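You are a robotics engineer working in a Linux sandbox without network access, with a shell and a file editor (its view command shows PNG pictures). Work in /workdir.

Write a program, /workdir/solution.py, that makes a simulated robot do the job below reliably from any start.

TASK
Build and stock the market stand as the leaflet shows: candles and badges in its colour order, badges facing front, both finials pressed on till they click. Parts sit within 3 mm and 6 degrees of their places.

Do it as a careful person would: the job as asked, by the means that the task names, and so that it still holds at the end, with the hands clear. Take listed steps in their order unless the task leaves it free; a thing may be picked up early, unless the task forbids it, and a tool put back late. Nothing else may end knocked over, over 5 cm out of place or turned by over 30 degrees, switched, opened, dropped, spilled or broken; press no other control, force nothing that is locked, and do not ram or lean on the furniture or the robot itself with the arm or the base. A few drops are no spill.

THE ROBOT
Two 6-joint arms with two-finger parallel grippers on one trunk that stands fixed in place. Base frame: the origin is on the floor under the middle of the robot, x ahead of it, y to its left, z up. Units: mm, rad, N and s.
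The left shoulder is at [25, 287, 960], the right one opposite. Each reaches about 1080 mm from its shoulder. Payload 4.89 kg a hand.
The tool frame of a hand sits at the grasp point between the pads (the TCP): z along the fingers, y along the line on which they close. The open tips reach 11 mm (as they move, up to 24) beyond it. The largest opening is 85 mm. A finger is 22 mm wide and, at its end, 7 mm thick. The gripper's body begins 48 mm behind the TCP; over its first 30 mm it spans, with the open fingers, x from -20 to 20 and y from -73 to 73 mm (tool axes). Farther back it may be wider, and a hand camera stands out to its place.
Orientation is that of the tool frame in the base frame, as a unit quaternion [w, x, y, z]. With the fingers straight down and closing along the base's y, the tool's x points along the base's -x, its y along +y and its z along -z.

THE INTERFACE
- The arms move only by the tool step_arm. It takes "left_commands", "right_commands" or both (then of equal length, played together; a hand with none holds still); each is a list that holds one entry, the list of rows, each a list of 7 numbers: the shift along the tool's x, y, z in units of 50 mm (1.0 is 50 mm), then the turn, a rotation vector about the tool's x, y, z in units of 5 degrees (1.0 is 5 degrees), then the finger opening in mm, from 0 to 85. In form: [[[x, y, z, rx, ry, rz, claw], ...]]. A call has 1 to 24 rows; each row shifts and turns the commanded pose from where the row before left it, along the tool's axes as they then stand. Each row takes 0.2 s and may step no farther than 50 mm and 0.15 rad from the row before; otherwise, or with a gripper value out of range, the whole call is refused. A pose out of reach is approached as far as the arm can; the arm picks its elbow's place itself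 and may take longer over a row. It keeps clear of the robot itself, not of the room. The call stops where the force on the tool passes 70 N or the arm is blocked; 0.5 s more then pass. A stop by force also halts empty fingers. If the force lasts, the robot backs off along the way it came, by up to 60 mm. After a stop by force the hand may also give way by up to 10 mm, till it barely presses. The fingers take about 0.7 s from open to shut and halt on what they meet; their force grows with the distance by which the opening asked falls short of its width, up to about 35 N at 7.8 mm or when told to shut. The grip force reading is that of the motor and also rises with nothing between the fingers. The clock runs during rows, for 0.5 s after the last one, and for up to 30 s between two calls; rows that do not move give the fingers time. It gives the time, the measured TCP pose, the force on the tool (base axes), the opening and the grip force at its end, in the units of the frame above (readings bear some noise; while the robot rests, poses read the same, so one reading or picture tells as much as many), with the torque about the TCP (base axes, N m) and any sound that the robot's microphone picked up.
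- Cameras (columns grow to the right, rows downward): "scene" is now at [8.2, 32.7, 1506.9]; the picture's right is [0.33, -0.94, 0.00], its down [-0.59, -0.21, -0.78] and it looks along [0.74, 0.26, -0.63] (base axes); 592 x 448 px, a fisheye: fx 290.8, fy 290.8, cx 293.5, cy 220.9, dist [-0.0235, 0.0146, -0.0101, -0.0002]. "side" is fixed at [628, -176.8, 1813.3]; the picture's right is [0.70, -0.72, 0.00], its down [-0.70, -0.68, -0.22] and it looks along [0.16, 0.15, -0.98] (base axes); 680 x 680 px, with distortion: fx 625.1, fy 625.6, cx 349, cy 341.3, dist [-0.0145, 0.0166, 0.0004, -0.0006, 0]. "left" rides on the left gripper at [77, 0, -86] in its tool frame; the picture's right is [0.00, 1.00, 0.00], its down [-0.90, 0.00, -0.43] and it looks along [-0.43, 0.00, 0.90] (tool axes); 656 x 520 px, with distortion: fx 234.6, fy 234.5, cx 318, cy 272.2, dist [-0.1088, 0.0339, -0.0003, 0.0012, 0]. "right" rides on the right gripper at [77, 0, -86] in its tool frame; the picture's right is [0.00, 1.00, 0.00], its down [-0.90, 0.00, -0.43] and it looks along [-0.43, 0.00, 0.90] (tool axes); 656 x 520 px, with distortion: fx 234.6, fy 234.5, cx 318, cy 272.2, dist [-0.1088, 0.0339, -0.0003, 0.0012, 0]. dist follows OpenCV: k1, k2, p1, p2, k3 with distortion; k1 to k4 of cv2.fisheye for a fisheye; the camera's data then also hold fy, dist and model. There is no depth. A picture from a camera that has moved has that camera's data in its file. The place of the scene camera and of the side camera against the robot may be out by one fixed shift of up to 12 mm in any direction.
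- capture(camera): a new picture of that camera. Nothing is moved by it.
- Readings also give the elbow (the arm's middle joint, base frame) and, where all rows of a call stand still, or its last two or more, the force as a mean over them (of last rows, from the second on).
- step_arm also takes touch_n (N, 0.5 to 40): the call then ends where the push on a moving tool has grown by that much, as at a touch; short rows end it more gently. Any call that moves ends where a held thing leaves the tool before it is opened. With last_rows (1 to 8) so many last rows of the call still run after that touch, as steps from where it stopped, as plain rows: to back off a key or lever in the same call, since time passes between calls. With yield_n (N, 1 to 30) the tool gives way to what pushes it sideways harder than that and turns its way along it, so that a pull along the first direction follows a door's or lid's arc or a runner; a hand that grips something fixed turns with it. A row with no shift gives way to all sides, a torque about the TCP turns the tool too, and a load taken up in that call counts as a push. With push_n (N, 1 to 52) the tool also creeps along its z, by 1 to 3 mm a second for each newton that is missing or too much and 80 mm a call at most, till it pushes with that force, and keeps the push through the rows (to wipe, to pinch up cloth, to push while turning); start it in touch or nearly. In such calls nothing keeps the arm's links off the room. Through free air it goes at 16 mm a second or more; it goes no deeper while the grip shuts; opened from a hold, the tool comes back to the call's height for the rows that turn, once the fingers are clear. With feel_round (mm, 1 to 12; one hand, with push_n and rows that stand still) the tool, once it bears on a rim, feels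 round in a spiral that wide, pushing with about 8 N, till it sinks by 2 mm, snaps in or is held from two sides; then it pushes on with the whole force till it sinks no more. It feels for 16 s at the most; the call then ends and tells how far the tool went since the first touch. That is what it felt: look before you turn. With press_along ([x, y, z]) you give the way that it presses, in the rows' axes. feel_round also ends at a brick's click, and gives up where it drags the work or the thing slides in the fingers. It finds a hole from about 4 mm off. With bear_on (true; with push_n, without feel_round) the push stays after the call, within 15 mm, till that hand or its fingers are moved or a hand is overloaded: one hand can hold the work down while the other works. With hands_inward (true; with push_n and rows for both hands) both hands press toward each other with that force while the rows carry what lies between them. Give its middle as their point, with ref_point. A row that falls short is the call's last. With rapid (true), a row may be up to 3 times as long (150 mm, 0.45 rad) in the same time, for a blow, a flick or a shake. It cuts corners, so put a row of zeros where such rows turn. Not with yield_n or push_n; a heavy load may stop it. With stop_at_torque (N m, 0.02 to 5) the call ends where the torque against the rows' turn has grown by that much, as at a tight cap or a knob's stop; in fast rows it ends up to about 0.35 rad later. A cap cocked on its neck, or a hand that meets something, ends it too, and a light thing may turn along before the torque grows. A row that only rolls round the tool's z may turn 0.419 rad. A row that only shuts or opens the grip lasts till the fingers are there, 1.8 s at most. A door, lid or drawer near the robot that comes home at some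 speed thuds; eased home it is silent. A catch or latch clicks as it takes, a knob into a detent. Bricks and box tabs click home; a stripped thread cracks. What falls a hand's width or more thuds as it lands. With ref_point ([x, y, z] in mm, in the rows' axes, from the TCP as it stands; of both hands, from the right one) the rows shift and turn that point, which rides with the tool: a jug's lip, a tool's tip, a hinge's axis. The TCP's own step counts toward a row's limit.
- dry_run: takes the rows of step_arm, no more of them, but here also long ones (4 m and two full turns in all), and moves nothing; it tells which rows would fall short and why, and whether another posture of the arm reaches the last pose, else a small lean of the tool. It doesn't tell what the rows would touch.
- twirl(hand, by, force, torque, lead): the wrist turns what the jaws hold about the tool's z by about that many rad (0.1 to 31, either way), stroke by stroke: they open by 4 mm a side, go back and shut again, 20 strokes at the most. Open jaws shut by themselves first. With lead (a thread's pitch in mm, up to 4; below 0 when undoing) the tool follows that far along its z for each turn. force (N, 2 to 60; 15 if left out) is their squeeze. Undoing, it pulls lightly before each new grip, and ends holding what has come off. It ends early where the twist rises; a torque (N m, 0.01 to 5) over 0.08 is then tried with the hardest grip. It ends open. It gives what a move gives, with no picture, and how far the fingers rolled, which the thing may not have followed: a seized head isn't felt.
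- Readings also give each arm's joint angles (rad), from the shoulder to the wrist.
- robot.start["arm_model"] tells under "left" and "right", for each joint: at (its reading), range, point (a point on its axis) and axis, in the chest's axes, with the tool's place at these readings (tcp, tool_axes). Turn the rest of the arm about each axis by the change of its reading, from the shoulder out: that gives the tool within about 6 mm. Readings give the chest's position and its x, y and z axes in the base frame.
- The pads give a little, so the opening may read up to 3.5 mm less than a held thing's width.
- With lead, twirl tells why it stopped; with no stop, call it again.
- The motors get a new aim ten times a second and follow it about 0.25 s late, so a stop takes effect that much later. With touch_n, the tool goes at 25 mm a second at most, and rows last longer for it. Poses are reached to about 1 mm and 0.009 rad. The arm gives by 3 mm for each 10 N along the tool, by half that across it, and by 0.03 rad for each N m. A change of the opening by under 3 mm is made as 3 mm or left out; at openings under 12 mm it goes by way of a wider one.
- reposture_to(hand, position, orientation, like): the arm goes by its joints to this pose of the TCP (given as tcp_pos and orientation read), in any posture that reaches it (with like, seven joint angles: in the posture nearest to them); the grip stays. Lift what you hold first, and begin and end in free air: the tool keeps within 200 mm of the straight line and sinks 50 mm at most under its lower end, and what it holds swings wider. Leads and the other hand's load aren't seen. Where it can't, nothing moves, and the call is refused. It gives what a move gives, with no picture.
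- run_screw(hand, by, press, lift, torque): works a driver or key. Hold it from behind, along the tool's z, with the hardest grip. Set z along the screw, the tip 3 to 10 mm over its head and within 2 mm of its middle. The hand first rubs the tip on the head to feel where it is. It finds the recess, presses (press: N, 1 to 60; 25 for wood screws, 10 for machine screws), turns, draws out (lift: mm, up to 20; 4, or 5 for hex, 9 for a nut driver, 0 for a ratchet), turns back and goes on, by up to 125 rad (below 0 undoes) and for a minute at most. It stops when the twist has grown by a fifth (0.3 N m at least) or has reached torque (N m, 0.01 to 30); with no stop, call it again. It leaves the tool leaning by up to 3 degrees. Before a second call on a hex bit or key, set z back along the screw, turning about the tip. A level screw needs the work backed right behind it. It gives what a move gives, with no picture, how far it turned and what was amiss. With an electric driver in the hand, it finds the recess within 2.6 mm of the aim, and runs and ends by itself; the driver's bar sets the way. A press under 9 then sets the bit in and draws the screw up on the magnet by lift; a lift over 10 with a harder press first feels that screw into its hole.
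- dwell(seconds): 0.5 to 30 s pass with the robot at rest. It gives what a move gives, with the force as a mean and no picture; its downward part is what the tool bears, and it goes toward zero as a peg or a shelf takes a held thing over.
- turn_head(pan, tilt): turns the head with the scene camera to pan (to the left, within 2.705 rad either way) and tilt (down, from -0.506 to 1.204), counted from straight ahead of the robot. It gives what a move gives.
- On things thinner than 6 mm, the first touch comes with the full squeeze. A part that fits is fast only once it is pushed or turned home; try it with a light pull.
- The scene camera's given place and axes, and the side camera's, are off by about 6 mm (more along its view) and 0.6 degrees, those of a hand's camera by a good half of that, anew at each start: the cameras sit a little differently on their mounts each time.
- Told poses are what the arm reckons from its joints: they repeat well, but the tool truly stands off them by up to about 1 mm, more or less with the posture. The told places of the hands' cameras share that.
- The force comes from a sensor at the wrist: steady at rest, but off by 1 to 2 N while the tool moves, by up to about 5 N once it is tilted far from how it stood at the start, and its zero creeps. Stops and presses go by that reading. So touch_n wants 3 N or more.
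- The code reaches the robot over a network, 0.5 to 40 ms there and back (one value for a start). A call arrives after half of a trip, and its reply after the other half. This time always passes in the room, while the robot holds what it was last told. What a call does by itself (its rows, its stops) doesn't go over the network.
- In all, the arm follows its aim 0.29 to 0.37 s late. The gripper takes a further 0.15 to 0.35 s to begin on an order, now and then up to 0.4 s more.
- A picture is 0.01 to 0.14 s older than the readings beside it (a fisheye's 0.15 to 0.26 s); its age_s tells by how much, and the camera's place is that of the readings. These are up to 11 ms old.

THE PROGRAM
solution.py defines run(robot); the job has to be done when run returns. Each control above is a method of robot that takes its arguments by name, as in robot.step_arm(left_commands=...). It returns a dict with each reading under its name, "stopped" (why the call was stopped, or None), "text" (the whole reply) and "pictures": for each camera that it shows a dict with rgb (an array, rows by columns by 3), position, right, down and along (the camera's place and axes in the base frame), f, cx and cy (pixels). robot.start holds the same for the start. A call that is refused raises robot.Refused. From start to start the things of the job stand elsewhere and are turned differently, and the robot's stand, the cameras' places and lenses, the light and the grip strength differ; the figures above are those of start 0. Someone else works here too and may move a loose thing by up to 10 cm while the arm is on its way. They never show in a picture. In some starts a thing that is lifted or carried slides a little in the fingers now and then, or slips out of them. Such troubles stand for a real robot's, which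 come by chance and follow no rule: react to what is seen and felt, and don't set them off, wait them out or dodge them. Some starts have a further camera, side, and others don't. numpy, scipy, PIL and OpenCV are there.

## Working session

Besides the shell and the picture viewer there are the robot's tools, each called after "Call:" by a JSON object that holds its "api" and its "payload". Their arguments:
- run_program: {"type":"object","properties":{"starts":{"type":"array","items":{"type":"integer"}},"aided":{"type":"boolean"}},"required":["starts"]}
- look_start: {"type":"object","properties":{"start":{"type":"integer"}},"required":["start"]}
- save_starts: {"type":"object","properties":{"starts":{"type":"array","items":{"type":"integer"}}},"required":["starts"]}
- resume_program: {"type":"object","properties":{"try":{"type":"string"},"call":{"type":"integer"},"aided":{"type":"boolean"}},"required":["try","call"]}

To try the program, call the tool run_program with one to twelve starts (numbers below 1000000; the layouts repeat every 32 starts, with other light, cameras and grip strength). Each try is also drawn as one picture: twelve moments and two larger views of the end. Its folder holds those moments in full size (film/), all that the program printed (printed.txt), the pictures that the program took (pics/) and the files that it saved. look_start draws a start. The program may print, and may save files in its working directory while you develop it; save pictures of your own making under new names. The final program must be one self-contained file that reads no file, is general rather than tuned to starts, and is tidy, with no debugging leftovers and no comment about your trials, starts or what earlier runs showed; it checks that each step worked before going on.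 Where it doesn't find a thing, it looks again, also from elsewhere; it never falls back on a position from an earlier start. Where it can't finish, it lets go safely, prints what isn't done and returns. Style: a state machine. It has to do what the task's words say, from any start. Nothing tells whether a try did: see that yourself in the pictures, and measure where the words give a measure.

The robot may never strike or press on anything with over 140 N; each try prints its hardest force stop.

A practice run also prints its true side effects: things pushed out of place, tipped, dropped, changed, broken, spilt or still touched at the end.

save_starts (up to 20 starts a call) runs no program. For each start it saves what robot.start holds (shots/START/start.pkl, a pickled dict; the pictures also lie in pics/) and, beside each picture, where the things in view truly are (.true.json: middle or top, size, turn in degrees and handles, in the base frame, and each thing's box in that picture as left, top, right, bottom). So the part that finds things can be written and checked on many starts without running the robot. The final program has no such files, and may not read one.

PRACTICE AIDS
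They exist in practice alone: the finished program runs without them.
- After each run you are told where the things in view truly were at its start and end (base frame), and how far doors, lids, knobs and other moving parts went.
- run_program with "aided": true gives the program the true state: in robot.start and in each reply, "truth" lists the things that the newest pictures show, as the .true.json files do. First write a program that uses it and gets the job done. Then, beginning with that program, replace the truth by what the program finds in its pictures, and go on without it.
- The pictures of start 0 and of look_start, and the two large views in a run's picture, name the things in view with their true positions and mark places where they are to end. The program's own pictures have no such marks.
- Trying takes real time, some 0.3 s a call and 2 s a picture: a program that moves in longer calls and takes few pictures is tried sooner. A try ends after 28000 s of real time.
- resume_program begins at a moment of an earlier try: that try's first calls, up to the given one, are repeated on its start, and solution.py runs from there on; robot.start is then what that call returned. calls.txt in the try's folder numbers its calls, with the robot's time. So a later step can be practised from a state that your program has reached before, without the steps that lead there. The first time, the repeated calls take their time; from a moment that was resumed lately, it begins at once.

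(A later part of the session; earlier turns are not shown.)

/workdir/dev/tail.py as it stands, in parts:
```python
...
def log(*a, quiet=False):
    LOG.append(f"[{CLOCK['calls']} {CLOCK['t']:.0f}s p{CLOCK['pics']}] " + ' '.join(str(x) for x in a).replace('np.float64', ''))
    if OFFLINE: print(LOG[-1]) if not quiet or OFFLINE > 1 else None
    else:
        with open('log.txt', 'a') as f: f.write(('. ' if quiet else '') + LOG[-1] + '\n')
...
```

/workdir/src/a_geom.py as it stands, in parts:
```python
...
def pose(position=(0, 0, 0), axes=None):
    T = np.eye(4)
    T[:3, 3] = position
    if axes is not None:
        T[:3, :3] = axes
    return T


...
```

Call:
{"api": "run_program", "payload": {"starts": [0,5,9,12,17,26]}}

```text
start 0: the program ran to its end; ended at 744 s after 557 calls; force stops 0; side effects: none; picture: runs/009_start0/film.png
truly, at the start (base frame, mm): stall stand base middle [777.0, -14.0, 750.0], turned 99.0 degrees; stepped side middle [950.0, -340.0, 794.0], turned -90.0 degrees; stepped side middle [950.0, -395.0, 794.0], turned -90.0 degrees; badge shelf middle [847.0, 276.0, 762.0], turned -1.0 degrees; candle shelf middle [848.0, 366.0, 762.0], turned -1.0 degrees; badge card middle [757.0, -276.0, 772.0], turned -90.0 degrees; badge card middle [757.0, -392.0, 772.0], turned -90.0 degrees; badge card middle [757.0, -218.0, 772.0], turned -90.0 degrees; badge card middle [757.0, -334.0, 772.0], turned -90.0 degrees; stall candle middle [825.0, -334.0, 786.0], turned -90.0 degrees; stall candle middle [825.0, -218.0, 786.0], turned -90.0 degrees; stall candle middle [825.0, -392.0, 786.0], turned -90.0 degrees; stall candle middle [825.0, -276.0, 786.0], turned -90.0 degrees; sign post middle [995.0, -215.0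, 809.0], turned -90.0 degrees; sign post middle [995.0, -275.0, 809.0], turned -90.0 degrees; stall sign middle [846.0, 201.0, 774.0], turned -1.0 degrees
truly, at the end (base frame, mm): stall stand base middle [755.0, -17.0, 750.0], turned 86.0 degrees; stepped side middle [746.0, -141.0, 798.0], turned 86.0 degrees; stepped side middle [763.0, 108.0, 798.0], turned 86.0 degrees; badge shelf middle [725.0, -14.0, 838.0], turned -94.0 degrees; candle shelf middle [784.0, -19.0, 802.0], turned -94.0 degrees; badge card middle [724.0, -81.0, 863.0], turned 86.0 degrees; badge card middle [727.0, -36.0, 863.0], turned 86.0 degrees; badge card middle [730.0, 8.0, 863.0], turned 86.0 degrees; badge card middle [733.0, 51.0, 863.0], turned 86.0 degrees; stall candle middle [778.0, -100.0, 802.0], turned -94.0 degrees; stall candle middle [781.0, -45.0, 802.0], turned -95.0 degrees; stall candle middle [785.0, 8.0, 802.0], turned -79.0 degrees; stall candle middle [789.0, 62.0, 802.0], turned -94.0 degrees; sign post middle [731.0, 85.0, 896.0], turned -33.0 degrees; sign post middle [718.0, -114.0, 896.0], turned -79.0 degrees; stall sign middle [724.0, -14.0, 932.0], turned -94.0 degrees
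leaflet: badges blue orange purple green ; candles yellow purple green red
The stand is built and stocked.
{'calls': 557, 't': 743.7, 'pics': 86} 1501 33

start 5: the program ran to its end; ended at 137 s after 89 calls; force stops 0; side effects: none; picture: runs/009_start5/film.png
truly, at the start (base frame, mm): stall stand base middle [799.0, -79.0, 750.0], turned -159.0 degrees; stepped side middle [900.0, -402.0, 794.0], turned -94.0 degrees; stepped side middle [897.0, -457.0, 794.0], turned -94.0 degrees; badge shelf middle [805.0, 231.0, 762.0], turned -1.0 degrees; candle shelf middle [806.0, 321.0, 762.0], turned -1.0 degrees; badge card middle [712.0, -326.0, 772.0], turned -94.0 degrees; badge card middle [705.0, -442.0, 772.0], turned -94.0 degrees; badge card middle [716.0, -268.0, 772.0], turned -94.0 degrees; badge card middle [708.0, -384.0, 772.0], turned -94.0 degrees; stall candle middle [776.0, -388.0, 786.0], turned -94.0 degrees; stall candle middle [783.0, -273.0, 786.0], turned -94.0 degrees; stall candle middle [772.0, -446.0, 786.0], turned -94.0 degrees; stall candle middle [780.0, -330.0, 786.0], turned -94.0 degrees; sign post middle [953.0, -281.0, 809.0], turned -94.0 degrees; sign post middle [949.0, -340.0, 809.0], turned -94.0 degrees; stall sign middle [804.0, 156.0, 774.0], turned -1.0 degrees
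truly, at the end (base frame, mm): stall stand base middle [740.0, -59.0, 750.0], turned -89.0 degrees; stepped side middle [740.0, 66.0, 798.0], turned -89.0 degrees; stepped side middle [897.0, -458.0, 801.0], turned -94.0 degrees; badge shelf middle [805.0, 231.0, 762.0], turned -1.0 degrees; candle shelf middle [806.0, 321.0, 762.0], turned -1.0 degrees; badge card middle [712.0, -326.0, 772.0], turned -94.0 degrees; badge card middle [705.0, -442.0, 772.0], turned -94.0 degrees; badge card middle [716.0, -268.0, 772.0], turned -94.0 degrees; badge card middle [708.0, -384.0, 772.0], turned -94.0 degrees; stall candle middle [776.0, -388.0, 786.0], turned -94.0 degrees; stall candle middle [783.0, -273.0, 786.0], turned -94.0 degrees; stall candle middle [772.0, -446.0, 786.0], turned -94.0 degrees; stall candle middle [780.0, -331.0, 786.0], turned -94.0 degrees; sign post middle [953.0, -281.0, 809.0], turned -94.0 degrees; sign post middle [949.0, -341.0, 809.0], turned -94.0 degrees; stall sign middle [804.0, 156.0, 774.0], turned -1.0 degrees
leaflet: badges blue orange purple green ; candles yellow purple green red
brown side: the right arm was stopped: stopped in row 3 (right hand): the held thing left the tool; the commanded pose is now the measured one
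{'calls': 89, 't': 137.0, 'pics': 21} 264 16

start 9: the program ran to its end; ended at 346 s after 246 calls; force stops 0; side effects: none; picture: runs/009_start9/film.png
truly, at the start (base frame, mm): stall stand base middle [722.0, 107.0, 750.0], turned 170.0 degrees; stepped side middle [889.0, -303.0, 794.0], turned -93.0 degrees; stepped side middle [887.0, -358.0, 794.0], turned -93.0 degrees; badge shelf middle [800.0, 340.0, 762.0], turned 0.0 degrees; candle shelf middle [800.0, 430.0, 762.0], turned 0.0 degrees; badge card middle [700.0, -229.0, 772.0], turned -93.0 degrees; badge card middle [694.0, -345.0, 772.0], turned -93.0 degrees; badge card middle [703.0, -171.0, 772.0], turned -93.0 degrees; badge card middle [697.0, -287.0, 772.0], turned -93.0 degrees; stall candle middle [765.0, -291.0, 786.0], turned -93.0 degrees; stall candle middle [771.0, -175.0, 786.0], turned -93.0 degrees; stall candle middle [762.0, -349.0, 786.0], turned -93.0 degrees; stall candle middle [768.0, -233.0, 786.0], turned -93.0 degrees; sign post middle [941.0, -181.0, 809.0], turned -93.0 degrees; sign post middle [938.0, -241.0, 809.0], turned -93.0 degrees; stall sign middle [793.0, 274.0, 774.0], turned -6.0 degrees
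truly, at the end (base frame, mm): stall stand base middle [761.0, 148.0, 750.0], turned -51.0 degrees; stepped side middle [681.0, 249.0, 798.0], turned -51.0 degrees; stepped side middle [838.0, 54.0, 798.0], turned -51.0 degrees; badge shelf middle [781.0, 172.0, 839.0], turned -51.0 degrees; candle shelf middle [736.0, 133.0, 803.0], turned -51.0 degrees; badge card middle [736.0, 221.0, 863.0], turned -51.0 degrees; badge card middle [764.0, 187.0, 863.0], turned -51.0 degrees; badge card middle [792.0, 152.0, 863.0], turned -51.0 degrees; badge card middle [806.0, -183.0, 743.0], turned 32.0 degrees; stall candle middle [864.0, -86.0, 835.0], turned -75.0 degrees; stall candle middle [947.0, -210.0, 751.0], turned -106.0 degrees; stall candle middle [870.0, -139.0, 811.0], turned -77.0 degrees; stall candle middle [1146.0, -277.0, 751.0], turned 162.0 degrees; sign post middle [943.0, -140.0, 747.0], turned -106.0 degrees; sign post middle [1029.0, -18.0, 862.0], turned -74.0 degrees; stall sign middle [769.0, 336.0, 774.0], turned -19.0 degrees
leaflet: badges blue orange purple green ; candles yellow purple green red
yellow candle: the fingers did not close on the part
{'calls': 246, 't': 346.4, 'pics': 49} 693 23

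start 12: the program ran to its end; ended at 634 s after 483 calls; force stops 0; side effects: none; picture: runs/009_start12/film.png
truly, at the start (base frame, mm): stall stand base middle [771.0, 106.0, 750.0], turned -121.0 degrees; stepped side middle [900.0, -240.0, 794.0], turned -90.0 degrees; stepped side middle [900.0, -295.0, 794.0], turned -90.0 degrees; badge shelf middle [800.0, 390.0, 762.0], turned 0.0 degrees; candle shelf middle [800.0, 480.0, 762.0], turned 0.0 degrees; badge card middle [707.0, -176.0, 772.0], turned -90.0 degrees; badge card middle [707.0, -292.0, 772.0], turned -90.0 degrees; badge card middle [707.0, -118.0, 772.0], turned -90.0 degrees; badge card middle [707.0, -234.0, 772.0], turned -90.0 degrees; stall candle middle [775.0, -234.0, 786.0], turned -90.0 degrees; stall candle middle [775.0, -118.0, 786.0], turned -90.0 degrees; stall candle middle [775.0, -292.0, 786.0], turned -90.0 degrees; stall candle middle [775.0, -176.0, 786.0], turned -90.0 degrees; sign post middle [945.0, -115.0, 809.0], turned -90.0 degrees; sign post middle [945.0, -175.0, 809.0], turned -90.0 degrees; stall sign middle [693.0, 316.0, 773.0], turned 7.0 degrees
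truly, at the end (base frame, mm): stall stand base middle [690.0, 99.0, 750.0], turned -86.0 degrees; stepped side middle [700.0, -26.0, 798.0], turned -86.0 degrees; stepped side middle [681.0, 223.0, 798.0], turned -86.0 degrees; badge shelf middle [721.0, 101.0, 838.0], turned -86.0 degrees; candle shelf middle [661.0, 96.0, 802.0], turned -86.0 degrees; badge card middle [716.0, 166.0, 863.0], turned -86.0 degrees; badge card middle [719.0, 123.0, 863.0], turned -86.0 degrees; badge card middle [719.0, 79.0, 863.0], turned -86.0 degrees; badge card middle [722.0, 34.0, 863.0], turned -86.0 degrees; stall candle middle [655.0, 177.0, 802.0], turned -71.0 degrees; stall candle middle [659.0, 123.0, 802.0], turned -71.0 degrees; stall candle middle [663.0, 69.0, 802.0], turned -71.0 degrees; stall candle middle [667.0, 15.0, 802.0], turned -85.0 degrees; sign post middle [730.0, 9.0, 897.0], turned -42.0 degrees; sign post middle [626.0, 150.0, 815.0], turned 98.0 degrees; stall sign middle [726.0, 113.0, 919.0], turned -88.0 degrees
leaflet: badges blue orange purple green ; candles yellow purple green red
The stand is built and stocked.
{'calls': 483, 't': 634.0, 'pics': 86} 1211 30

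start 17: the program ran to its end; ended at 625 s after 479 calls; force stops 0; side effects: stall sign is still touched; picture: runs/009_start17/film.png
truly, at the start (base frame, mm): stall stand base middle [772.0, -7.0, 750.0], turned -12.0 degrees; stepped side middle [900.0, -347.0, 794.0], turned -91.0 degrees; stepped side middle [899.0, -402.0, 794.0], turned -91.0 degrees; badge shelf middle [775.0, 255.0, 762.0], turned -24.0 degrees; candle shelf middle [812.0, 337.0, 762.0], turned -24.0 degrees; badge card middle [710.0, -279.0, 772.0], turned -91.0 degrees; badge card middle [707.0, -395.0, 772.0], turned -91.0 degrees; badge card middle [711.0, -221.0, 772.0], turned -91.0 degrees; badge card middle [708.0, -337.0, 772.0], turned -91.0 degrees; stall candle middle [776.0, -338.0, 786.0], turned -91.0 degrees; stall candle middle [779.0, -222.0, 786.0], turned -91.0 degrees; stall candle middle [774.0, -396.0, 786.0], turned -91.0 degrees; stall candle middle [777.0, -280.0, 786.0], turned -91.0 degrees; sign post middle [949.0, -224.0, 809.0], turned -91.0 degrees; sign post middle [947.0, -284.0, 809.0], turned -91.0 degrees; stall sign middle [744.0, 187.0, 774.0], turned -24.0 degrees
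truly, at the end (base frame, mm): stall stand base middle [764.0, 5.0, 750.0], turned -29.0 degrees; stepped side middle [654.0, 65.0, 798.0], turned -29.0 degrees; stepped side middle [874.0, -55.0, 798.0], turned -29.0 degrees; badge shelf middle [779.0, 31.0, 838.0], turned -29.0 degrees; candle shelf middle [749.0, -22.0, 802.0], turned -29.0 degrees; badge card middle [718.0, 60.0, 863.0], turned -29.0 degrees; badge card middle [758.0, 38.0, 863.0], turned -29.0 degrees; badge card middle [796.0, 17.0, 863.0], turned -29.0 degrees; badge card middle [834.0, -4.0, 863.0], turned -29.0 degrees; stall candle middle [678.0, 18.0, 802.0], turned -55.0 degrees; stall candle middle [725.0, -9.0, 802.0], turned -22.0 degrees; stall candle middle [773.0, -35.0, 802.0], turned -27.0 degrees; stall candle middle [820.0, -60.0, 802.0], turned -42.0 degrees; sign post middle [867.0, -17.0, 896.0], turned -81.0 degrees; sign post middle [691.0, 79.0, 896.0], turned -99.0 degrees; stall sign middle [777.0, 31.0, 969.0], turned -28.0 degrees
leaflet: badges blue orange purple green ; candles yellow purple green red
cream sign: the part does not go home
{'calls': 479, 't': 625.2, 'pics': 75} 1210 27

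start 26: the program ran to its end; ended at 230 s after 165 calls; force stops 0; side effects: stall side0 is still touched; picture: runs/009_start26/film.png
truly, at the start (base frame, mm): stall stand base middle [891.0, 50.0, 750.0], turned -172.0 degrees; stepped side middle [984.0, -299.0, 794.0], turned -91.0 degrees; stepped side middle [982.0, -354.0, 794.0], turned -91.0 degrees; badge shelf middle [905.0, 337.0, 762.0], turned 3.0 degrees; candle shelf middle [900.0, 427.0, 762.0], turned 3.0 degrees; badge card middle [793.0, -231.0, 772.0], turned -91.0 degrees; badge card middle [790.0, -346.0, 772.0], turned -91.0 degrees; badge card middle [794.0, -173.0, 772.0], turned -91.0 degrees; badge card middle [791.0, -288.0, 772.0], turned -91.0 degrees; stall candle middle [859.0, -290.0, 786.0], turned -91.0 degrees; stall candle middle [862.0, -174.0, 786.0], turned -91.0 degrees; stall candle middle [858.0, -348.0, 786.0], turned -91.0 degrees; stall candle middle [860.0, -232.0, 786.0], turned -91.0 degrees; sign post middle [1032.0, -175.0, 809.0], turned -91.0 degrees; sign post middle [1030.0, -235.0, 809.0], turned -91.0 degrees; stall sign middle [859.0, 233.0, 772.0], turned -174.0 degrees
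truly, at the end (base frame, mm): stall stand base middle [828.0, 47.0, 750.0], turned -93.0 degrees; stepped side middle [769.0, 145.0, 813.0], turned -94.0 degrees; stepped side middle [983.0, -355.0, 794.0], turned -91.0 degrees; badge shelf middle [905.0, 337.0, 762.0], turned 3.0 degrees; candle shelf middle [900.0, 427.0, 762.0], turned 3.0 degrees; badge card middle [793.0, -232.0, 772.0], turned -91.0 degrees; badge card middle [790.0, -348.0, 772.0], turned -91.0 degrees; badge card middle [794.0, -174.0, 772.0], turned -91.0 degrees; badge card middle [792.0, -290.0, 772.0], turned -91.0 degrees; stall candle middle [859.0, -292.0, 786.0], turned -91.0 degrees; stall candle middle [861.0, -176.0, 786.0], turned -91.0 degrees; stall candle middle [858.0, -350.0, 786.0], turned -91.0 degrees; stall candle middle [860.0, -234.0, 786.0], turned -91.0 degrees; sign post middle [1031.0, -176.0, 809.0], turned -91.0 degrees; sign post middle [1030.0, -236.0, 809.0], turned -91.0 degrees; stall sign middle [859.0, 233.0, 772.0], turned -174.0 degrees
leaflet: badges blue orange purple green ; candles yellow purple green red
brown side: the part does not go in
{'calls': 165, 't': 229.5, 'pics': 25} 462 17
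```

```bash
cd /workdir && cat > dev/lg.sh <<'E'
#!/bin/bash
# lg.sh RUN FROM TO : compact log by call number
awk -v a=${2:-0} -v b=${3:-99999} '/^\[/{n=substr($1,2)+0} !/^\. /{ if(n>=a&&n<=b) print}' /workdir/runs/$1/log.txt | sed 's/ p[0-9]*\]/]/; s/  */ /g; s/\[ /[/g; s/ \]/]/g; s/-0\. /0 /g; s/\. / /g; s/\.\]/]/g; s/-0\]/0]/g; s/; the commanded pose.*//' | cut -c1-190
E
chmod +x dev/lg.sh; dev/lg.sh 009_start0 | grep -v 'spot\|at grip' | tail -n +10
```

```text
[36 47s] find badge shelf 0.82 [847 276.3 756.1] -0.9 0.5 0.91
[36 47s] find sign 0.85 [845.9 201.4 755.7] -0.9 0.2 0.99
[36 47s] leads 0.31 0.35
[36 47s] slide to [735.9 -13.7 740] 79 left 19.4
[45 65s] grasp 20.0 [-0.1 3.3 0.6] [0.5 0.9 -0.4]
[46 69s] > stopped in row 11 (left hand): the held thing left the tool
[46 69s] slid stopped in row 11 (left hand): the held thing left the tool
[51 74s] base [760.7 -14.9 740] 90.3 [4.7 -25.3 0 0 0 0.2] (206, 445)
[51 74s] slide to [740.7 -14.9 740] 80 left 19.7
[60 84s] grasp 20.0 [0.5 0.4 0] [-0.3 1.3 -0.1]
[61 86s] slid None [0.8 0.8 2.9] 21.2 [-0.2 0.6 -0.5]
[66 91s] base [754.9 -16.8 740] 86.2 [-0.4 -11.8 0 0 0 0.1] (425, 445)
[66 91s] == brown side right [0 16 0] 2.6
[78 110s] grasp 8.8 [1.8 -0.4 1.1] [0.5 0.2 -0.5]
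[83 119s] align part [0.1 0.1 0.2 -0.1 -0.1 -0.1] (69, 70) base [-0.3 0.6 0 0 0 -0.1] (237, 248) skew [0.1 -0.1 0]
[87 124s] sink 9 [0.2 0.1 5.6 0 -0.1 -0.1] [-0.6 0.3 0.4]
[88 126s] sink 10 [-0.2 0 1.8 -0.1 -0.3 -0.1] TOUCH [-0.6 0.7 2]
[89 127s] sink 25 [0.3 0 1.3 -0.1 -0.6 -0.1] [2.2 1.4 10.6]
[92 131s] verify [0.5 0.4 -0.8 0.1 -0.7 0] (135, 136) 1.0
[92 131s] == brown side right [0 8 0] 2.5
[101 145s] grasp 8.8 [0.8 -0.3 0.6] [0 -0.6 -0.4]
[106 154s] align part [-0.3 0.3 -0.4 -0.1 0.1 -0.1] (74, 76) base [-0.3 0.2 0 0 0 0.1] (240, 253) skew [0.1 -0.2 0.4]
[110 159s] sink 9 [-0.1 -0.2 4.8 -0.2 0.2 -0.2] [-0.8 1.4 1.3]
[111 161s] sink 10 [0 0 0.5 -0.2 -0.1 -0.2] [0.5 1 5.9]
[114 164s] verify [0.4 0.1 -2.5 -0.2 -0.1 -0.1] (117, 122) 1.0
[114 164s] == pink candle shelf left [0 8 0] 0.1
[126 185s] grasp 54.0 [-0.1 -0.1 0.9] [0.8 -0.5 0.2]
[131 192s] align part [-0.2 -0.3 0 -0.1 -0.1 -0.1] (134, 138) base [0.1 -0.3 0 0 0 -0.2] (81, 81) skew [0 0 0]
[135 196s] sink 9 [-0.3 -0.3 9.9 0.2 -0.1 0] [0.7 0.5 -0.5]
[136 199s] sink 10 [-0.2 -0.3 0.2 0.2 -0.2 0.1] [-1.8 1.8 5.6]
[139 202s] verify [-0.1 0.6 -0.1 0.5 0.2 -0.2] (257, 269) 0.86
[139 202s] == teal badge shelf left [0 8 0] 0.1
[148 213s] grasp 54.0 [-0.6 0.5 0.8] [0.8 -0.4 -0.4]
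[153 220s] align part [-0.2 -0.3 -2.6 0 -0.1 0] (172, 178) base [-0.1 0 0 0 0 0] (155, 158) skew [0 0 0]
[157 225s] sink 9 [-0.5 0.3 8.6 0.1 0 0] [0.2 0.1 -0.5]
[158 227s] sink 10 [-0.4 0.5 0.2 -0.1 -0.1 -0.1] [-0.6 0.8 4.2]
[161 230s] verify [0.1 0.3 0.2 1.1 0.2 -0.2] (314, 321) 1.0
[161 230s] == blue badge right [0 8 0] 0.8
[172 246s] grasp 5.5 [0.2 -0.8 0.4] [0.2 -0.4 -0.4]
[177 256s] align part [-0.2 0.2 -0.2 0.1 0 0] (49, 52) base [0.5 0.3 0 0 0 0.2] (328, 355) skew [0.2 -0.1 0]
[181 260s] sink 9 [0 -0.5 11.1 0 0 0.2] TOUCH [0.4 -0.2 2.1]
[185 264s] sink 9 [0.2 -1.6 11.3 0 0 0.2] TOUCH [0.8 0.2 1.8]
[188 267s] sink 9 [0.9 -0.7 11.1 0 0.1 0.2] TOUCH [0.7 -0.2 1.7]
[192 271s] sink 9 [1.3 0.5 11.1 0 0.1 0.2] TOUCH [1 -0.5 2]
[196 275s] sink 9 [0.2 0.8 11 0 0 0.2] TOUCH [0.6 0 2.1]
[199 279s] sink 9 [-0.6 1.3 2.2 0.1 0 0] [0.5 0.3 1.8]
[200 281s] sink 10 [-0.8 1 2.2 0 0.1 0.2] TOUCH [0.5 0.3 2.3]
[201 282s] sink 25 [-0.3 0.9 2 0 0.1 0] [-1 0.3 11.4]
[204 285s] verify [-0.2 1.3 0.3 3.8 -0.2 -1.2] (46, 64) 0.84
[204 285s] == orange badge right [180 8 0] 0.9
[213 295s] grasp 5.5 [2.1 0 1.3] [0 0 -0.4]
[218 305s] align part [-0.7 -0.5 0.5 0.2 0.6 0.1] (61, 66) base [-0.6 -0.7 0 0 0 -0.2] (338, 341) skew [0 -0.1 0.1]
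[220 308s] sink 9 [0.4 -0.3 2.3 -0.2 0.2 0.2] [0.5 -1.3 0.6]
[221 310s] sink 10 [0.9 -0.1 1 -0.3 0 0.3] [-0.8 -1.7 8.5]
[222 311s] sink 25 [1.4 -0.3 0.9 -0.3 -0.1 0.3] [-2.1 -2.7 15.9]
[225 314s] verify [-1 -0.6 -0.1 0.8 0.3 0.1] (68, 76) 0.64
[225 314s] == purple badge right [180 8 0] 0.8
[235 328s] grasp 5.5 [2.5 0.3 1.6] [-0.6 0.4 -0.6]
[240 338s] align part [0.4 -0.3 0 0.3 -0.3 -0.1] (56, 66) base [-0.4 -0.2 0 0 0 -0.1] (380, 385) skew [0.1 0 0.2]
[244 343s] sink 9 [-0.5 -0.2 9.1 0.2 -0.1 0.1] TOUCH [0.7 -1 0.8]
[247 346s] sink 9 [0.2 -1 9 0.1 -0.1 0.1] TOUCH [-0.2 -0.8 1.3]
[251 351s] sink 9 [1.5 -0.9 9 0.1 -0.1 0.1] TOUCH [0 -1.2 1.6]
[254 355s] sink 9 [0.7 0.5 2.3 0.3 0 0.1] [0.6 -0.9 0.7]
[255 356s] sink 10 [0.6 0.4 -0.1 0.1 0 0.1] [-0.5 -1.4 6.7]
[258 359s] verify [-0.5 0.6 0.4 3.8 -0.1 0.8] (28, 64) 0.68
[258 359s] == green badge right [0 0 0] 0.9
[267 369s] grasp 5.5 [0.3 -0.3 0.9] [0 0.1 0.7]
[272 379s] align part [-0.1 0 0 0 0 0] (35, 37) base [0.6 0.7 0 0 0 0] (263, 267) skew [0 0 0.1]
[276 384s] sink 9 [-0.3 0.3 2.1 0.2 -0.2 0.2] [0.4 -0.2 1.2]
[277 385s] sink 10 [-0.1 0 0.5 0.1 -0.4 0.3] [-0.9 -0.9 8.7]
[280 389s] verify [0.1 -0.6 0.5 1.8 0.1 -3.1] (42, 61) 0.97
[280 389s] == yellow candle right [0 8 0] 0.0
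[290 404s] grasp 22.0 [0.8 -0.6 1.7] [-0.3 0 0.6]
[295 410s] align part [1.2 0.1 -0.3 0 -0.4 0] (10, 56) base [-0.3 -0.9 0 0 0 0.2] (497, 624) skew [0 0 -0.2]
[298 414s] sink 9 [-0.1 -0.2 49.5 0.2 -0.3 0.2] TOUCH [1.3 -0.5 1.8]
[302 418s] sink 9 [1.2 0.3 41.8 0.3 -0.3 0.2] [1.1 -0.5 1.1]
[303 420s] sink 12 [0.9 0.2 5.6 0.2 -0.2 0.2] [3.6 -0.6 2.2]
[304 422s] sink 10 [1 0.2 1.4 0.2 -0.3 0.2] [3.1 -0.4 8.4]
[305 424s] sink 25 [1.1 0.2 1.4 0.2 -0.3 0.2] [1.3 -1.2 15.9]
[308 427s] verify [-0.7 0.1 0.2 0.4 -0.1 -0.1] (27, 41) 0.56
[308 427s] == purple candle right [0 8 0] 0.0
[317 437s] grasp 22.0 [0.8 -0.4 0.9] [-0.6 -0.8 0.8]
[322 442s] align part [2.7 0 -0.1 -0.1 -1.9 0] (17, 56) base [0 -0.1 0 0 0 0] (543, 679) skew [0 -0.1 -0.2]
[326 447s] sink 9 [0 -0.2 49.2 0.2 0 -0.1] TOUCH [1 -0.8 1.6]
[329 451s] sink 9 [1.3 0.7 41 0.2 -0.2 -0.1] [3 -0.6 1.7]
[330 453s] sink 12 [1.3 1 5.2 0.2 0 -0.1] [1 -0.5 1.1]
[331 455s] sink 10 [1.1 0.4 1.2 0.2 0 -0.1] [-0.2 -1.1 9.1]
[332 456s] sink 25 [1.3 0.1 1.2 0.1 -0.2 -0.1] [1.5 -0.8 15.9]
[335 460s] verify [-0.6 0.7 -0.4 0.8 0.5 -0.2] (31, 41) 1.0
[335 460s] == green candle right [0 8 0] 0.0
[344 471s] grasp 21.2 [1.2 -0.6 1.2] [-0.4 -0.2 -0.3]
[349 478s] align part [2.6 -0.1 -0.2 -0.1 -1.9 0] (13, 53) base [-0.1 0 0 0 0 0] (539, 659) skew [0 -0.1 -0.1]
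[351 482s] sink 9 [1.5 0.1 41.9 0 -0.8 0.2] [4.5 -0.1 2.2]
[352 484s] sink 12 [1.7 0.2 6.2 0 -0.7 0.2] [5.5 -1.4 2.7]
[353 486s] sink 10 [1.6 0.5 0.8 0.1 -0.8 0.2] [6.3 -1.9 9.4]
[354 487s] sink 25 [1.7 0.5 0.8 0.1 -0.8 0.2] [4.6 -2.4 16.4]
[357 490s] verify [-0.3 0.7 -0.2 0.8 0.4 -0.1] (31, 41) 1.0
[357 490s] == red candle right [0 8 0] 0.1
[367 502s] grasp 22.0 [1.3 -0.2 1.3] [0.9 -1.4 -0.1]
[372 509s] align part [0.3 -0.6 0.4 -0.5 -0.5 0] (54, 55) base [0.1 -0.1 0 0 0 0] (451, 537) skew [0 0 -0.1]
[376 513s] sink 9 [0.2 0.1 41.2 -0.2 0.3 0] [1.4 -0.6 0.4]
[377 516s] sink 12 [0.3 0.4 5.8 -0.2 0.3 0] [1.5 -0.1 0.5]
[378 518s] sink 10 [0.6 -0.1 1.4 -0.2 0.3 0] [-0.1 -1.5 9.6]
[379 519s] sink 25 [0.5 0.1 1.4 -0.2 0.1 0] [0.7 -2.4 16]
[382 523s] verify [0.2 0.8 0 0.9 -0.1 0] (36, 41) 1.0
[382 523s] == amber post right [0 24 0] 0.5
[392 537s] grasp 14.0 [2.4 -0.5 1.8] [-0.7 0.4 0.3]
[397 544s] align part [0.2 0.4 -0.5 0 -0.3 0] (57, 63) base [-0.2 0.6 0 0 0 -0.1] (447, 537) skew [-0.1 0 -0.3]
[401 549s] sink 9 [0.3 0.4 4.7 -0.2 0.2 -0.1] [2.9 0.2 2.2]
[402 551s] sink 10 [0.5 0.5 0 -0.2 0.1 -0.1] [1.1 -1.1 8]
[405 554s] verify [1.1 0.4 -0.6 -0.4 0 -0.2] (123, 125) 1.0
[405 554s] == amber post right [0 24 0] 0.5
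[415 566s] grasp 14.0 [2.3 -0.4 1.3] [-0.1 0.4 0.1]
[420 573s] align part [0.8 0.2 -0.7 0 -0.7 0] (57, 61) base [-0.5 0.4 0 0 0 -0.1] (311, 333) skew [0 0 0.1]
[423 577s] sink 9 [0.4 -0.1 10.5 0.3 -0.1 0.2] TOUCH [1.6 0.4 2.7]
[426 581s] sink 9 [0 -1.4 10.6 0.3 -0.1 0.2] TOUCH [1.2 0.8 2.8]
[430 585s] sink 9 [1.8 -0.2 4.3 0.3 -0.2 0.1] [1.4 1.1 1.9]
[431 587s] sink 10 [1.8 0.1 -0.8 0.4 -0.3 0.1] [1 1.2 5.7]
[434 590s] verify [1.6 -0.1 -1.5 -0.1 -0.4 -0.2] (117, 119) 1.0
[434 590s] == cream sign left [0 8 0] 0.1
[446 607s] grasp 16.0 [-0.3 0.2 -0.1] [0 0 -0.4]
[451 614s] align part [0 -0.3 -0.1 0 0.2 0] (63, 68) base [-0.1 0.2 0 0 0 0] (245, 393) skew [0 0.1 -0.1]
[454 618s] sink 9 [0.1 0 37.5 0.3 -0.1 0.1] [0.2 0.2 -0.2]
[455 620s] sink 12 [0.1 -0.1 5.8 0.3 -0.1 0.1] [0.4 0.3 -0.2]
[456 622s] sink 10 [-0.6 0 -1 0.3 0.3 0.1] [0.2 -0.4 3.1]
[459 625s] verify [1 0.4 0.9 0.3 -0.9 -0.2] (139, 142) 1.0
[459 625s] == red finial right [0 8 0] 1.7
[471 642s] grasp 20.0 [1.4 -0.9 0.9] [-0.3 -0.5 -0.5]
[476 649s] align part [0.1 0.3 0 0.1 -0.1 0] (11, 11) base [0.4 -0.6 0 0 0 0.1] (382, 434) skew [0 0.1 -0.4]
[479 653s] sink 9 [-0.2 0.1 9.1 -0.1 0 -0.2] TOUCH [0.5 0.3 2.2]
[483 657s] sink 9 [0.4 -1.2 8.9 -0.1 0 -0.2] TOUCH [0.1 -0.1 2.2]
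[487 661s] sink 9 [1 0.2 9.2 0 -0.1 -0.2] TOUCH [0.8 0.5 1.7]
[491 666s] sink 9 [0.8 1 8.9 0 -0.1 -0.2] TOUCH [0 0.3 1.7]
[495 670s] sink 9 [-0.1 0.4 9.1 -0.1 0 -0.2] TOUCH [0.7 0.1 1.7]
[499 674s] sink 9 [-1 -0.1 8.9 0 -0.1 -0.2] TOUCH [0.5 0.1 2]
[503 678s] sink 9 [-0.5 -1 9.2 0 -0.1 -0.2] TOUCH [0.9 0.1 1.7]
[507 683s] sink 9 [0.1 -2 9.1 0 -0.1 -0.2] TOUCH [0.9 0 1.7]
[511 687s] sink 9 [2.5 -2.4 8.8 -0.1 0 -0.2] TOUCH [1 0.3 1.7]
[514 690s] sink 9 [2 -1.2 1.4 -0.1 -0.2 -0.2] [0.6 0.2 1]
[515 692s] sink 10 [2.1 -1.7 1 -0.2 -0.1 -0.2] [0.4 0.4 7.9]
[516 693s] > heard: snap
[516 693s] sink 25 [2.2 -0.9 0 -0.4 -0.3 -0.3] [0.5 0.5 13.7]
[517 694s] pressed [2.2 -2.1 -5 -0.5 -0.3 -0.3] [0 0.4 21.2]
[520 697s] verify [0.7 0.2 1.5 0.2 0.1 0] (21, 21) 1.0
[520 697s] == red finial right [0 8 0] 1.7
[530 709s] grasp 20.0 [1.9 0 0.3] [0.8 -0.1 -0.4]
[535 716s] align part [0.4 0.2 0.2 0 -0.2 0] (11, 11) base [-0.1 0.3 0 0 0 0] (301, 330) skew [0 0 -0.3]
[539 721s] sink 9 [0.4 -0.2 8.4 -0.6 -0.5 0.3] TOUCH [0.7 0.2 2]
[542 725s] sink 9 [0.3 -1.6 8.4 -0.3 -0.5 0.4] TOUCH [0.7 0.2 2.1]
[545 728s] sink 9 [0.7 -0.6 8.3 -0.6 -0.1 0.4] TOUCH [1.2 0.2 2.1]
[549 733s] sink 9 [1.5 0.9 1.1 -0.1 0 0.4] [1.2 0.5 1.2]
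[550 734s] sink 10 [1.8 0.7 0.6 -0.3 -0.1 0.4] [1.3 0.3 6.2]
[551 735s] > heard: snap
[551 735s] pressed [1.9 0.5 -4.5 -0.7 -0.4 0.3] [1.2 1.1 20.9]
[554 738s] verify [0.9 0 0.9 0 0 0] (21, 21) 1.0
```

View /workdir/runs/009_start0/film.png

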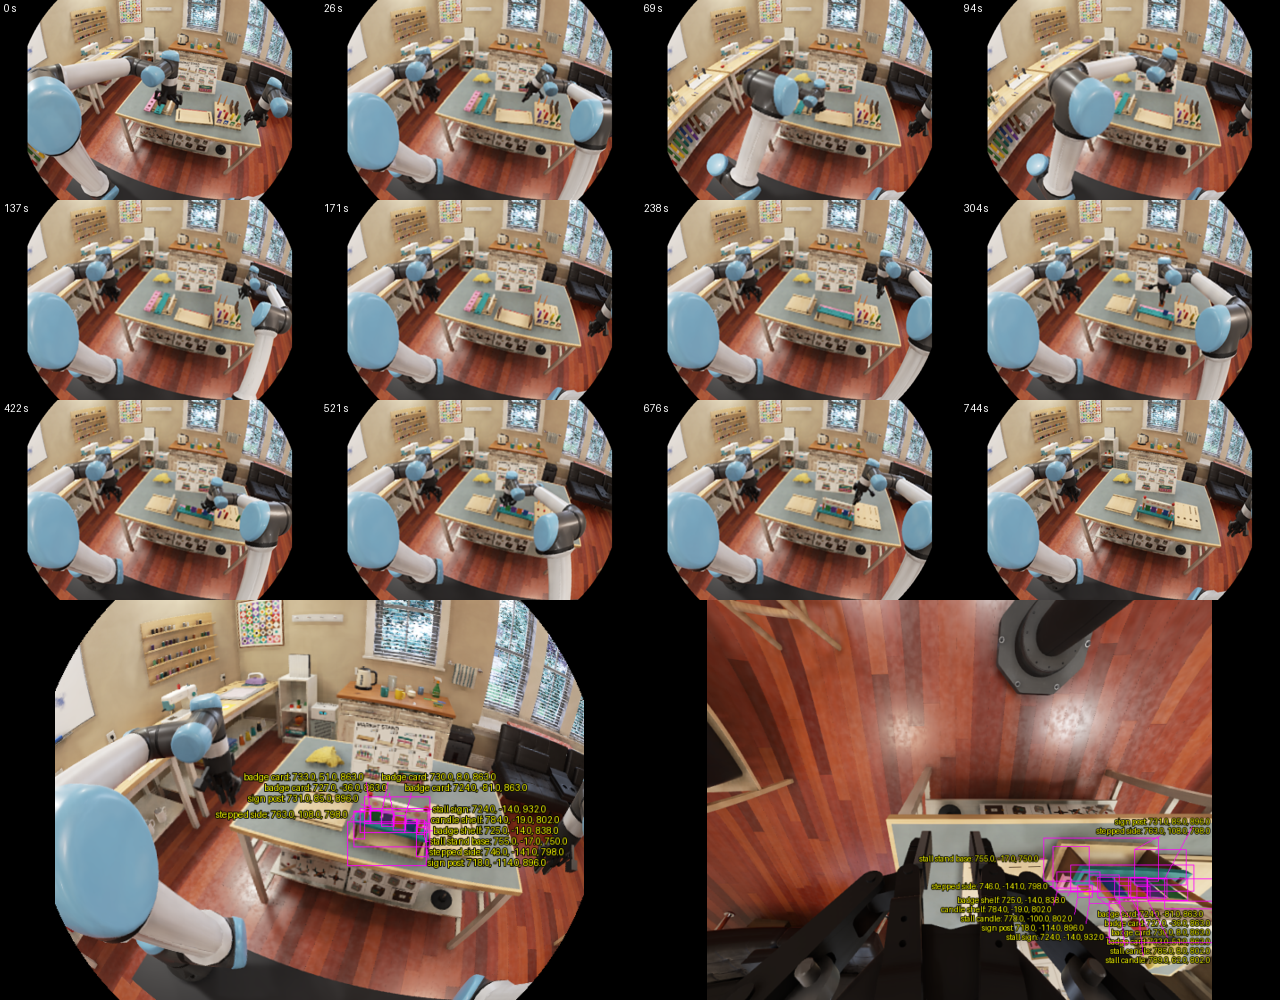

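```bash
cd /workdir && echo 5; dev/lg.sh 009_start5 36 | grep -v 'at grip' | tail -n 22; echo 26; dev/lg.sh 009_start26 36 | tail -n +5; echo 9; dev/lg.sh 009_start9 36 | grep -v 'at grip' | awk '/slide|slid|base \[7/ || NR>48'
```

```text
5
[36 50s] find sign 0.95 [804.3 156.3 755.2] -0.7 0.3 0.99
[36 50s] leads 0.33 0.33
[36 50s] slide to [738.8 -59.8 740] -89 right 11.6
[42 68s] spot [0.2 0.2 0] (407, 435) 1.0 skew [0 -0.1 0.3]
[45 72s] spot [-0.2 0.2 0] (112, 194) 0.07 skew [0.1 0 0.1]
[48 75s] grasp 19.9 [-0.3 -0.3 1] [0.2 0.1 -0.6]
[50 83s] slid None [1.6 -0.8 0.3] 20.4 [0.2 0.6 0.2]
[55 88s] base [740.9 -58.5 740] -89.4 [-0.6 0.7 0 0 0 0] (405, 425)
[55 88s] == brown side right [0 24 0] 0.6
[58 93s] spot [0.1 -0.9 -0.3] (141, 144) 1.0 skew [0.4 0 0.9]
[61 97s] spot [1.2 0.5 -0.1] (93, 98) 0.96 skew [0.6 -0.1 1.3]
[64 101s] grasp 8.7 [-0.1 -0.6 0.9] [0.4 -0.2 0.8]
[69 109s] align part [0.5 -0.3 0.1 0 -0.5 0.1] (66, 68) base [0.4 0.3 0 0 0 -0.1] (206, 232) skew [0.1 0 0]
[72 114s] sink 9 [0.8 0 4.8 0 -0.3 0.1] [-0.2 -0.8 0.3]
[73 115s] sink 10 [1.2 0.1 2.2 -0.1 -0.8 0.1] [-1.8 -0.7 7.9]
[74 117s] sink 25 [0.4 0.2 0.9 -0.1 -0.9 0.1] [-4.9 -1.1 14.6]
[77 121s] verify [0.5 0.2 -1.4 0.1 -0.5 0] (126, 136) 0.98
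[77 121s] == brown side right [0 8 0] 0.0
[81 126s] spot [-0.8 -1 -0.1] (111, 121) 1.0 skew [0.2 -0.2 1.2]
[84 130s] spot [1.1 0.5 -0.3] (70, 102) 0.79 skew [0.1 0 -0.1]
[87 134s] grasp 8.7 [0.1 0.4 1] [0.2 0.4 -0.6]
[89 137s] > stopped in row 3 (right hand): the held thing left the tool
26
[38 49s] leads 0.36 0.22
[38 49s] slide to [770.9 29.3 740] -93 left 15.7
[41 64s] spot [0.2 0.9 0] (395, 435) 1.0 skew [0.1 -0.2 0.4]
[44 67s] spot [-0.1 -0.4 0] (174, 182) 1.0 skew [0.1 -0.1 0.2]
[46 69s] at grip [0.7 0.3 0.3] None [-0.3 0.6 0.4]
[47 70s] grasp 19.9 [-1.6 0.1 0.5] [0.3 0.3 0.5]
[49 79s] > stopped in row 10 (left hand): the held thing left the tool
[49 79s] slid stopped in row 10 (left hand): the held thing left the tool
[54 85s] base [818.9 28.1 740] -122.5 [-0.9 18.7 0 0 0 -0.2] (412, 445)
[54 85s] slide to [758.9 28.1 740] -93 left 13.3
[57 89s] spot [0.1 0.8 0] (382, 435) 1.0 skew [0 -0.1 0.1]
[60 92s] spot [-0.6 0.1 0] (181, 192) 1.0 skew [0.2 -0.1 0.2]
[62 94s] at grip [0.2 -0.3 0.1] None [-0.6 0.3 1.1]
[63 96s] grasp 19.9 [-0.8 0.1 1.3] [-0.5 -0.2 0.7]
[64 99s] > stopped in row 13 (left hand): the held thing left the tool
[64 99s] slid stopped in row 13 (left hand): the held thing left the tool
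[69 105s] base [796.4 22.5 740] -110.4 [1.3 21.2 0 0 0 -0.2] (423, 445)
[69 105s] slide to [756.4 22.5 740] -90 left 14.7
[72 108s] spot [-0.6 0.8 0] (394, 435) 1.0 skew [0 0 -0.2]
[75 112s] spot [0.3 -0.2 0] (181, 191) 1.0 skew [0.1 0 0.1]
[77 114s] at grip [0.7 -1 -0.4] None [0 -0.1 0.7]
[78 115s] grasp 19.9 [0.3 1.6 1.3] [-1.2 0.7 -0.8]
[79 119s] slid None [-0.9 0 0.5] 19.9 [-0.6 -0.8 0.6]
[84 125s] base [760.3 20.2 740] -92.8 [1.6 3.4 0 0 0 0] (43, 425)
[84 125s] == brown side right [0 24 0] 0.6
[89 135s] spot [0.1 -1.7 -0.3] (147, 150) 1.0 skew [0.2 0.1 0.4]
[92 139s] spot [1.1 -0.1 -0.2] (92, 95) 0.97 skew [0.3 0 0.5]
[94 141s] at grip [-0.2 -0.1 -0.1] None [-0.3 -0.1 0.2]
[95 142s] grasp 8.8 [-0.6 -0.2 0.6] [0.2 0 -0.2]
[100 151s] align part [0.4 -0.6 -0.8 0.1 0.1 0.2] (76, 78) base [0.1 -0.7 0 0 0 -0.4] (44, 242) skew [-0.2 0 -0.4]
[104 156s] sink 9 [0.5 0.6 12.6 -0.3 -0.3 -0.2] TOUCH [0.7 -0.1 1.4]
[108 161s] sink 9 [1.1 0.1 12.6 -0.3 -0.3 -0.2] TOUCH [0.3 0 1.6]
[111 165s] sink 9 [0.9 0.9 12.3 -0.4 -0.4 -0.4] TOUCH [0.3 0.5 0.9]
[115 170s] sink 9 [-0.7 0.8 12.6 -0.2 0 -0.3] TOUCH [0.4 -0.1 2]
[118 174s] sink 9 [-0.4 -0.2 12.2 -0.3 -0.5 -0.2] TOUCH [-0.5 -0.1 0.5]
[122 179s] sink 9 [-0.6 -1.3 12.5 -0.5 -0.3 -0.1] TOUCH [0.1 -0.2 1.4]
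[126 183s] sink 9 [0.7 -0.2 12.5 -0.2 -0.3 -0.3] TOUCH [0 -0.2 1]
[129 187s] sink 9 [2.4 0.5 12.4 -0.3 -0.4 -0.3] TOUCH [0.2 0.3 1.1]
[133 192s] sink 9 [1.6 1.5 12.5 -0.5 -0.3 0] TOUCH [0.1 0.2 1.3]
[137 197s] sink 9 [0.3 2.5 12.6 -0.3 -0.2 -0.2] TOUCH [-0.5 0 1.3]
[141 202s] sink 9 [-0.7 1.7 12.4 -0.6 -0.3 -0.3] TOUCH [-0.1 0.2 1]
[145 206s] sink 9 [-1.8 0.9 12.5 -0.2 -0.2 -0.3] TOUCH [0 0 1.4]
[149 211s] sink 9 [-1.5 -0.2 12.5 -0.3 -0.3 -0.3] TOUCH [0.3 0 1.4]
[152 215s] sink 9 [-1.4 -0.8 12.2 -0.3 -0.5 -0.4] TOUCH [-0.4 0.2 0.1]
[156 220s] sink 9 [0.1 -2.2 12.4 -0.2 -0.2 -0.2] TOUCH [0.1 -0.1 1.3]
[159 224s] sink 9 [0.6 -1.9 12.3 -0.3 -0.3 -0.2] TOUCH [-0.2 0.3 0.4]
[163 229s] sink 9 [2.3 -0.3 12.1 -0.6 -0.4 -0.3] TOUCH [-0.2 0.3 0.6]
9
[36 48s] base [722.2 107.2 740] 170.41 [0.98, 0.97, 1.0, 1.0, 0.99, 0.98, 0.99, 0.95, 0.86, 0.99, 1.0, 0.98]
[36 48s] slide to [742.2 47.2 740] -70 left 16.5
[47 81s] slid None [-0.6 1.4 0] 20.4 [0.4 0.5 0.1]
[52 86s] base [743.1 48.6 740] -70.9 [-0.3 3.4 0 0 0 0] (418, 445)
[153 227s] grasp 5.7 [-0.8 -0.8 0.3] [-0.3 0 0]
[158 234s] align part [1.3 0.2 0.9 0.2 -0.7 0] (46, 46) base [-0.4 -0.4 0 0 0 0.1] (406, 424) skew [-0.2 0.1 -0.5]
[160 237s] sink 9 [0.5 0.2 2.4 -0.1 -0.1 -0.5] [-0.2 -1.2 0.7]
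[161 239s] sink 10 [0.5 0.2 2.3 0.1 -0.3 -0.4] TOUCH [-0.7 -1.3 0.5]
[162 240s] sink 25 [0.8 0.5 2 0.2 -0.8 -0.5] [-2.6 -1.1 11.9]
[165 244s] verify [0.2 -0.2 -0.4 0 -0.5 -0.4] (44, 74) 0.86
[165 244s] == orange badge right [180 16 0] 0.9
[171 253s] spot [1.3 -0.6 0] (65, 72) 0.69 skew [0.4 0.1 0.9]
[174 257s] spot [0.1 -0.5 -0.1] (39, 72) 0.66 skew [0.4 0.2 0.8]
[177 260s] grasp 5.7 [1.1 -0.1 0.7] [-0.2 0.4 0.4]
[182 268s] align part [0.4 -0.3 0 -0.1 -0.1 -0.1] (40, 46) base [1 0.5 0 0 0 -0.1] (308, 309) skew [0 0 0]
[186 273s] sink 9 [0.1 -0.7 1.8 -0.2 -0.3 0.1] [-0.2 -0.4 -0.1]
[187 274s] sink 10 [-0.1 -0.4 1.3 -0.2 0.1 0.1] [-1.4 -0.9 7]
[188 276s] sink 25 [-0.3 -0.1 1.1 -0.1 0.3 0.1] [-3.1 -1.6 13.8]
[191 279s] verify [0.8 0.7 -0.3 1.6 0.5 1.8] (32, 74) 0.77
[191 279s] == purple badge right [180 8 0] 0.8
[195 283s] spot [-0.7 -0.4 0] (22, 72) 0.59 skew [0.2 0.1 0.7]
[198 286s] spot [-1.3 0.3 0.1] (62, 72) 0.64 skew [0.1 0 0.1]
[201 290s] grasp 5.7 [1.6 0.3 0] [-0.2 -0.1 0.1]
[206 296s] align part [0.6 -0.2 0 0.2 -0.1 -0.1] (46, 52) base [-0.4 0 0 0 0 0] (330, 347) skew [0 0 -0.1]
[210 301s] sink 9 [0.6 0.2 2.1 -0.3 0.1 0] [-0.8 0.8 1]
[211 302s] sink 10 [0.4 0.3 0.3 -0.1 0 0.1] [-1.5 0.6 6.2]
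[214 305s] verify [0.7 0.8 -0.2 1.6 0.4 0] (30, 62) 0.58
[214 305s] == green badge right [180 8 0] 0.8
[217 309s] spot [2 -0.2 0] (28, 72) 0.54 skew [0.3 0 1]
[220 312s] spot [0 -0.4 0] (42, 72) 0.64 skew [0.3 0.2 1]
[223 316s] grasp 5.7 [0.1 0.3 0.5] [1 -0.3 0.5]
[227 323s] > heard: thud
[228 323s] align part [-0.3 -0.4 0 -0.1 0.1 -0.1] (46, 50) base [-0.1 0.1 0 0 0 -0.2] (4, 317) skew [0 0 0]
[232 328s] sink 9 [-2.6 0.4 3.4 -0.1 0.5 -0.3] [-0.5 0.8 13]
[233 330s] sink 10 [-3.1 0.3 -3.7 0 0.7 -0.3] [-1.9 1.2 12.7]
[236 333s] verify [0.8 -0.1 0 0 0 0] (0, 76) 0.0
[236 333s] == yellow candle right [0 8 0] 0.1
[240 339s] spot [-1.3 0.4 0] (0, 70) 0.0 skew [0 -0.1 0.1]
[243 343s] spot [0 0 0] (0, 66) 0.0 skew [0 0 0]
[246 346s] grasp 0.0 [-0.7 0.3 0.9] [0.9 -0.5 0.6]
```

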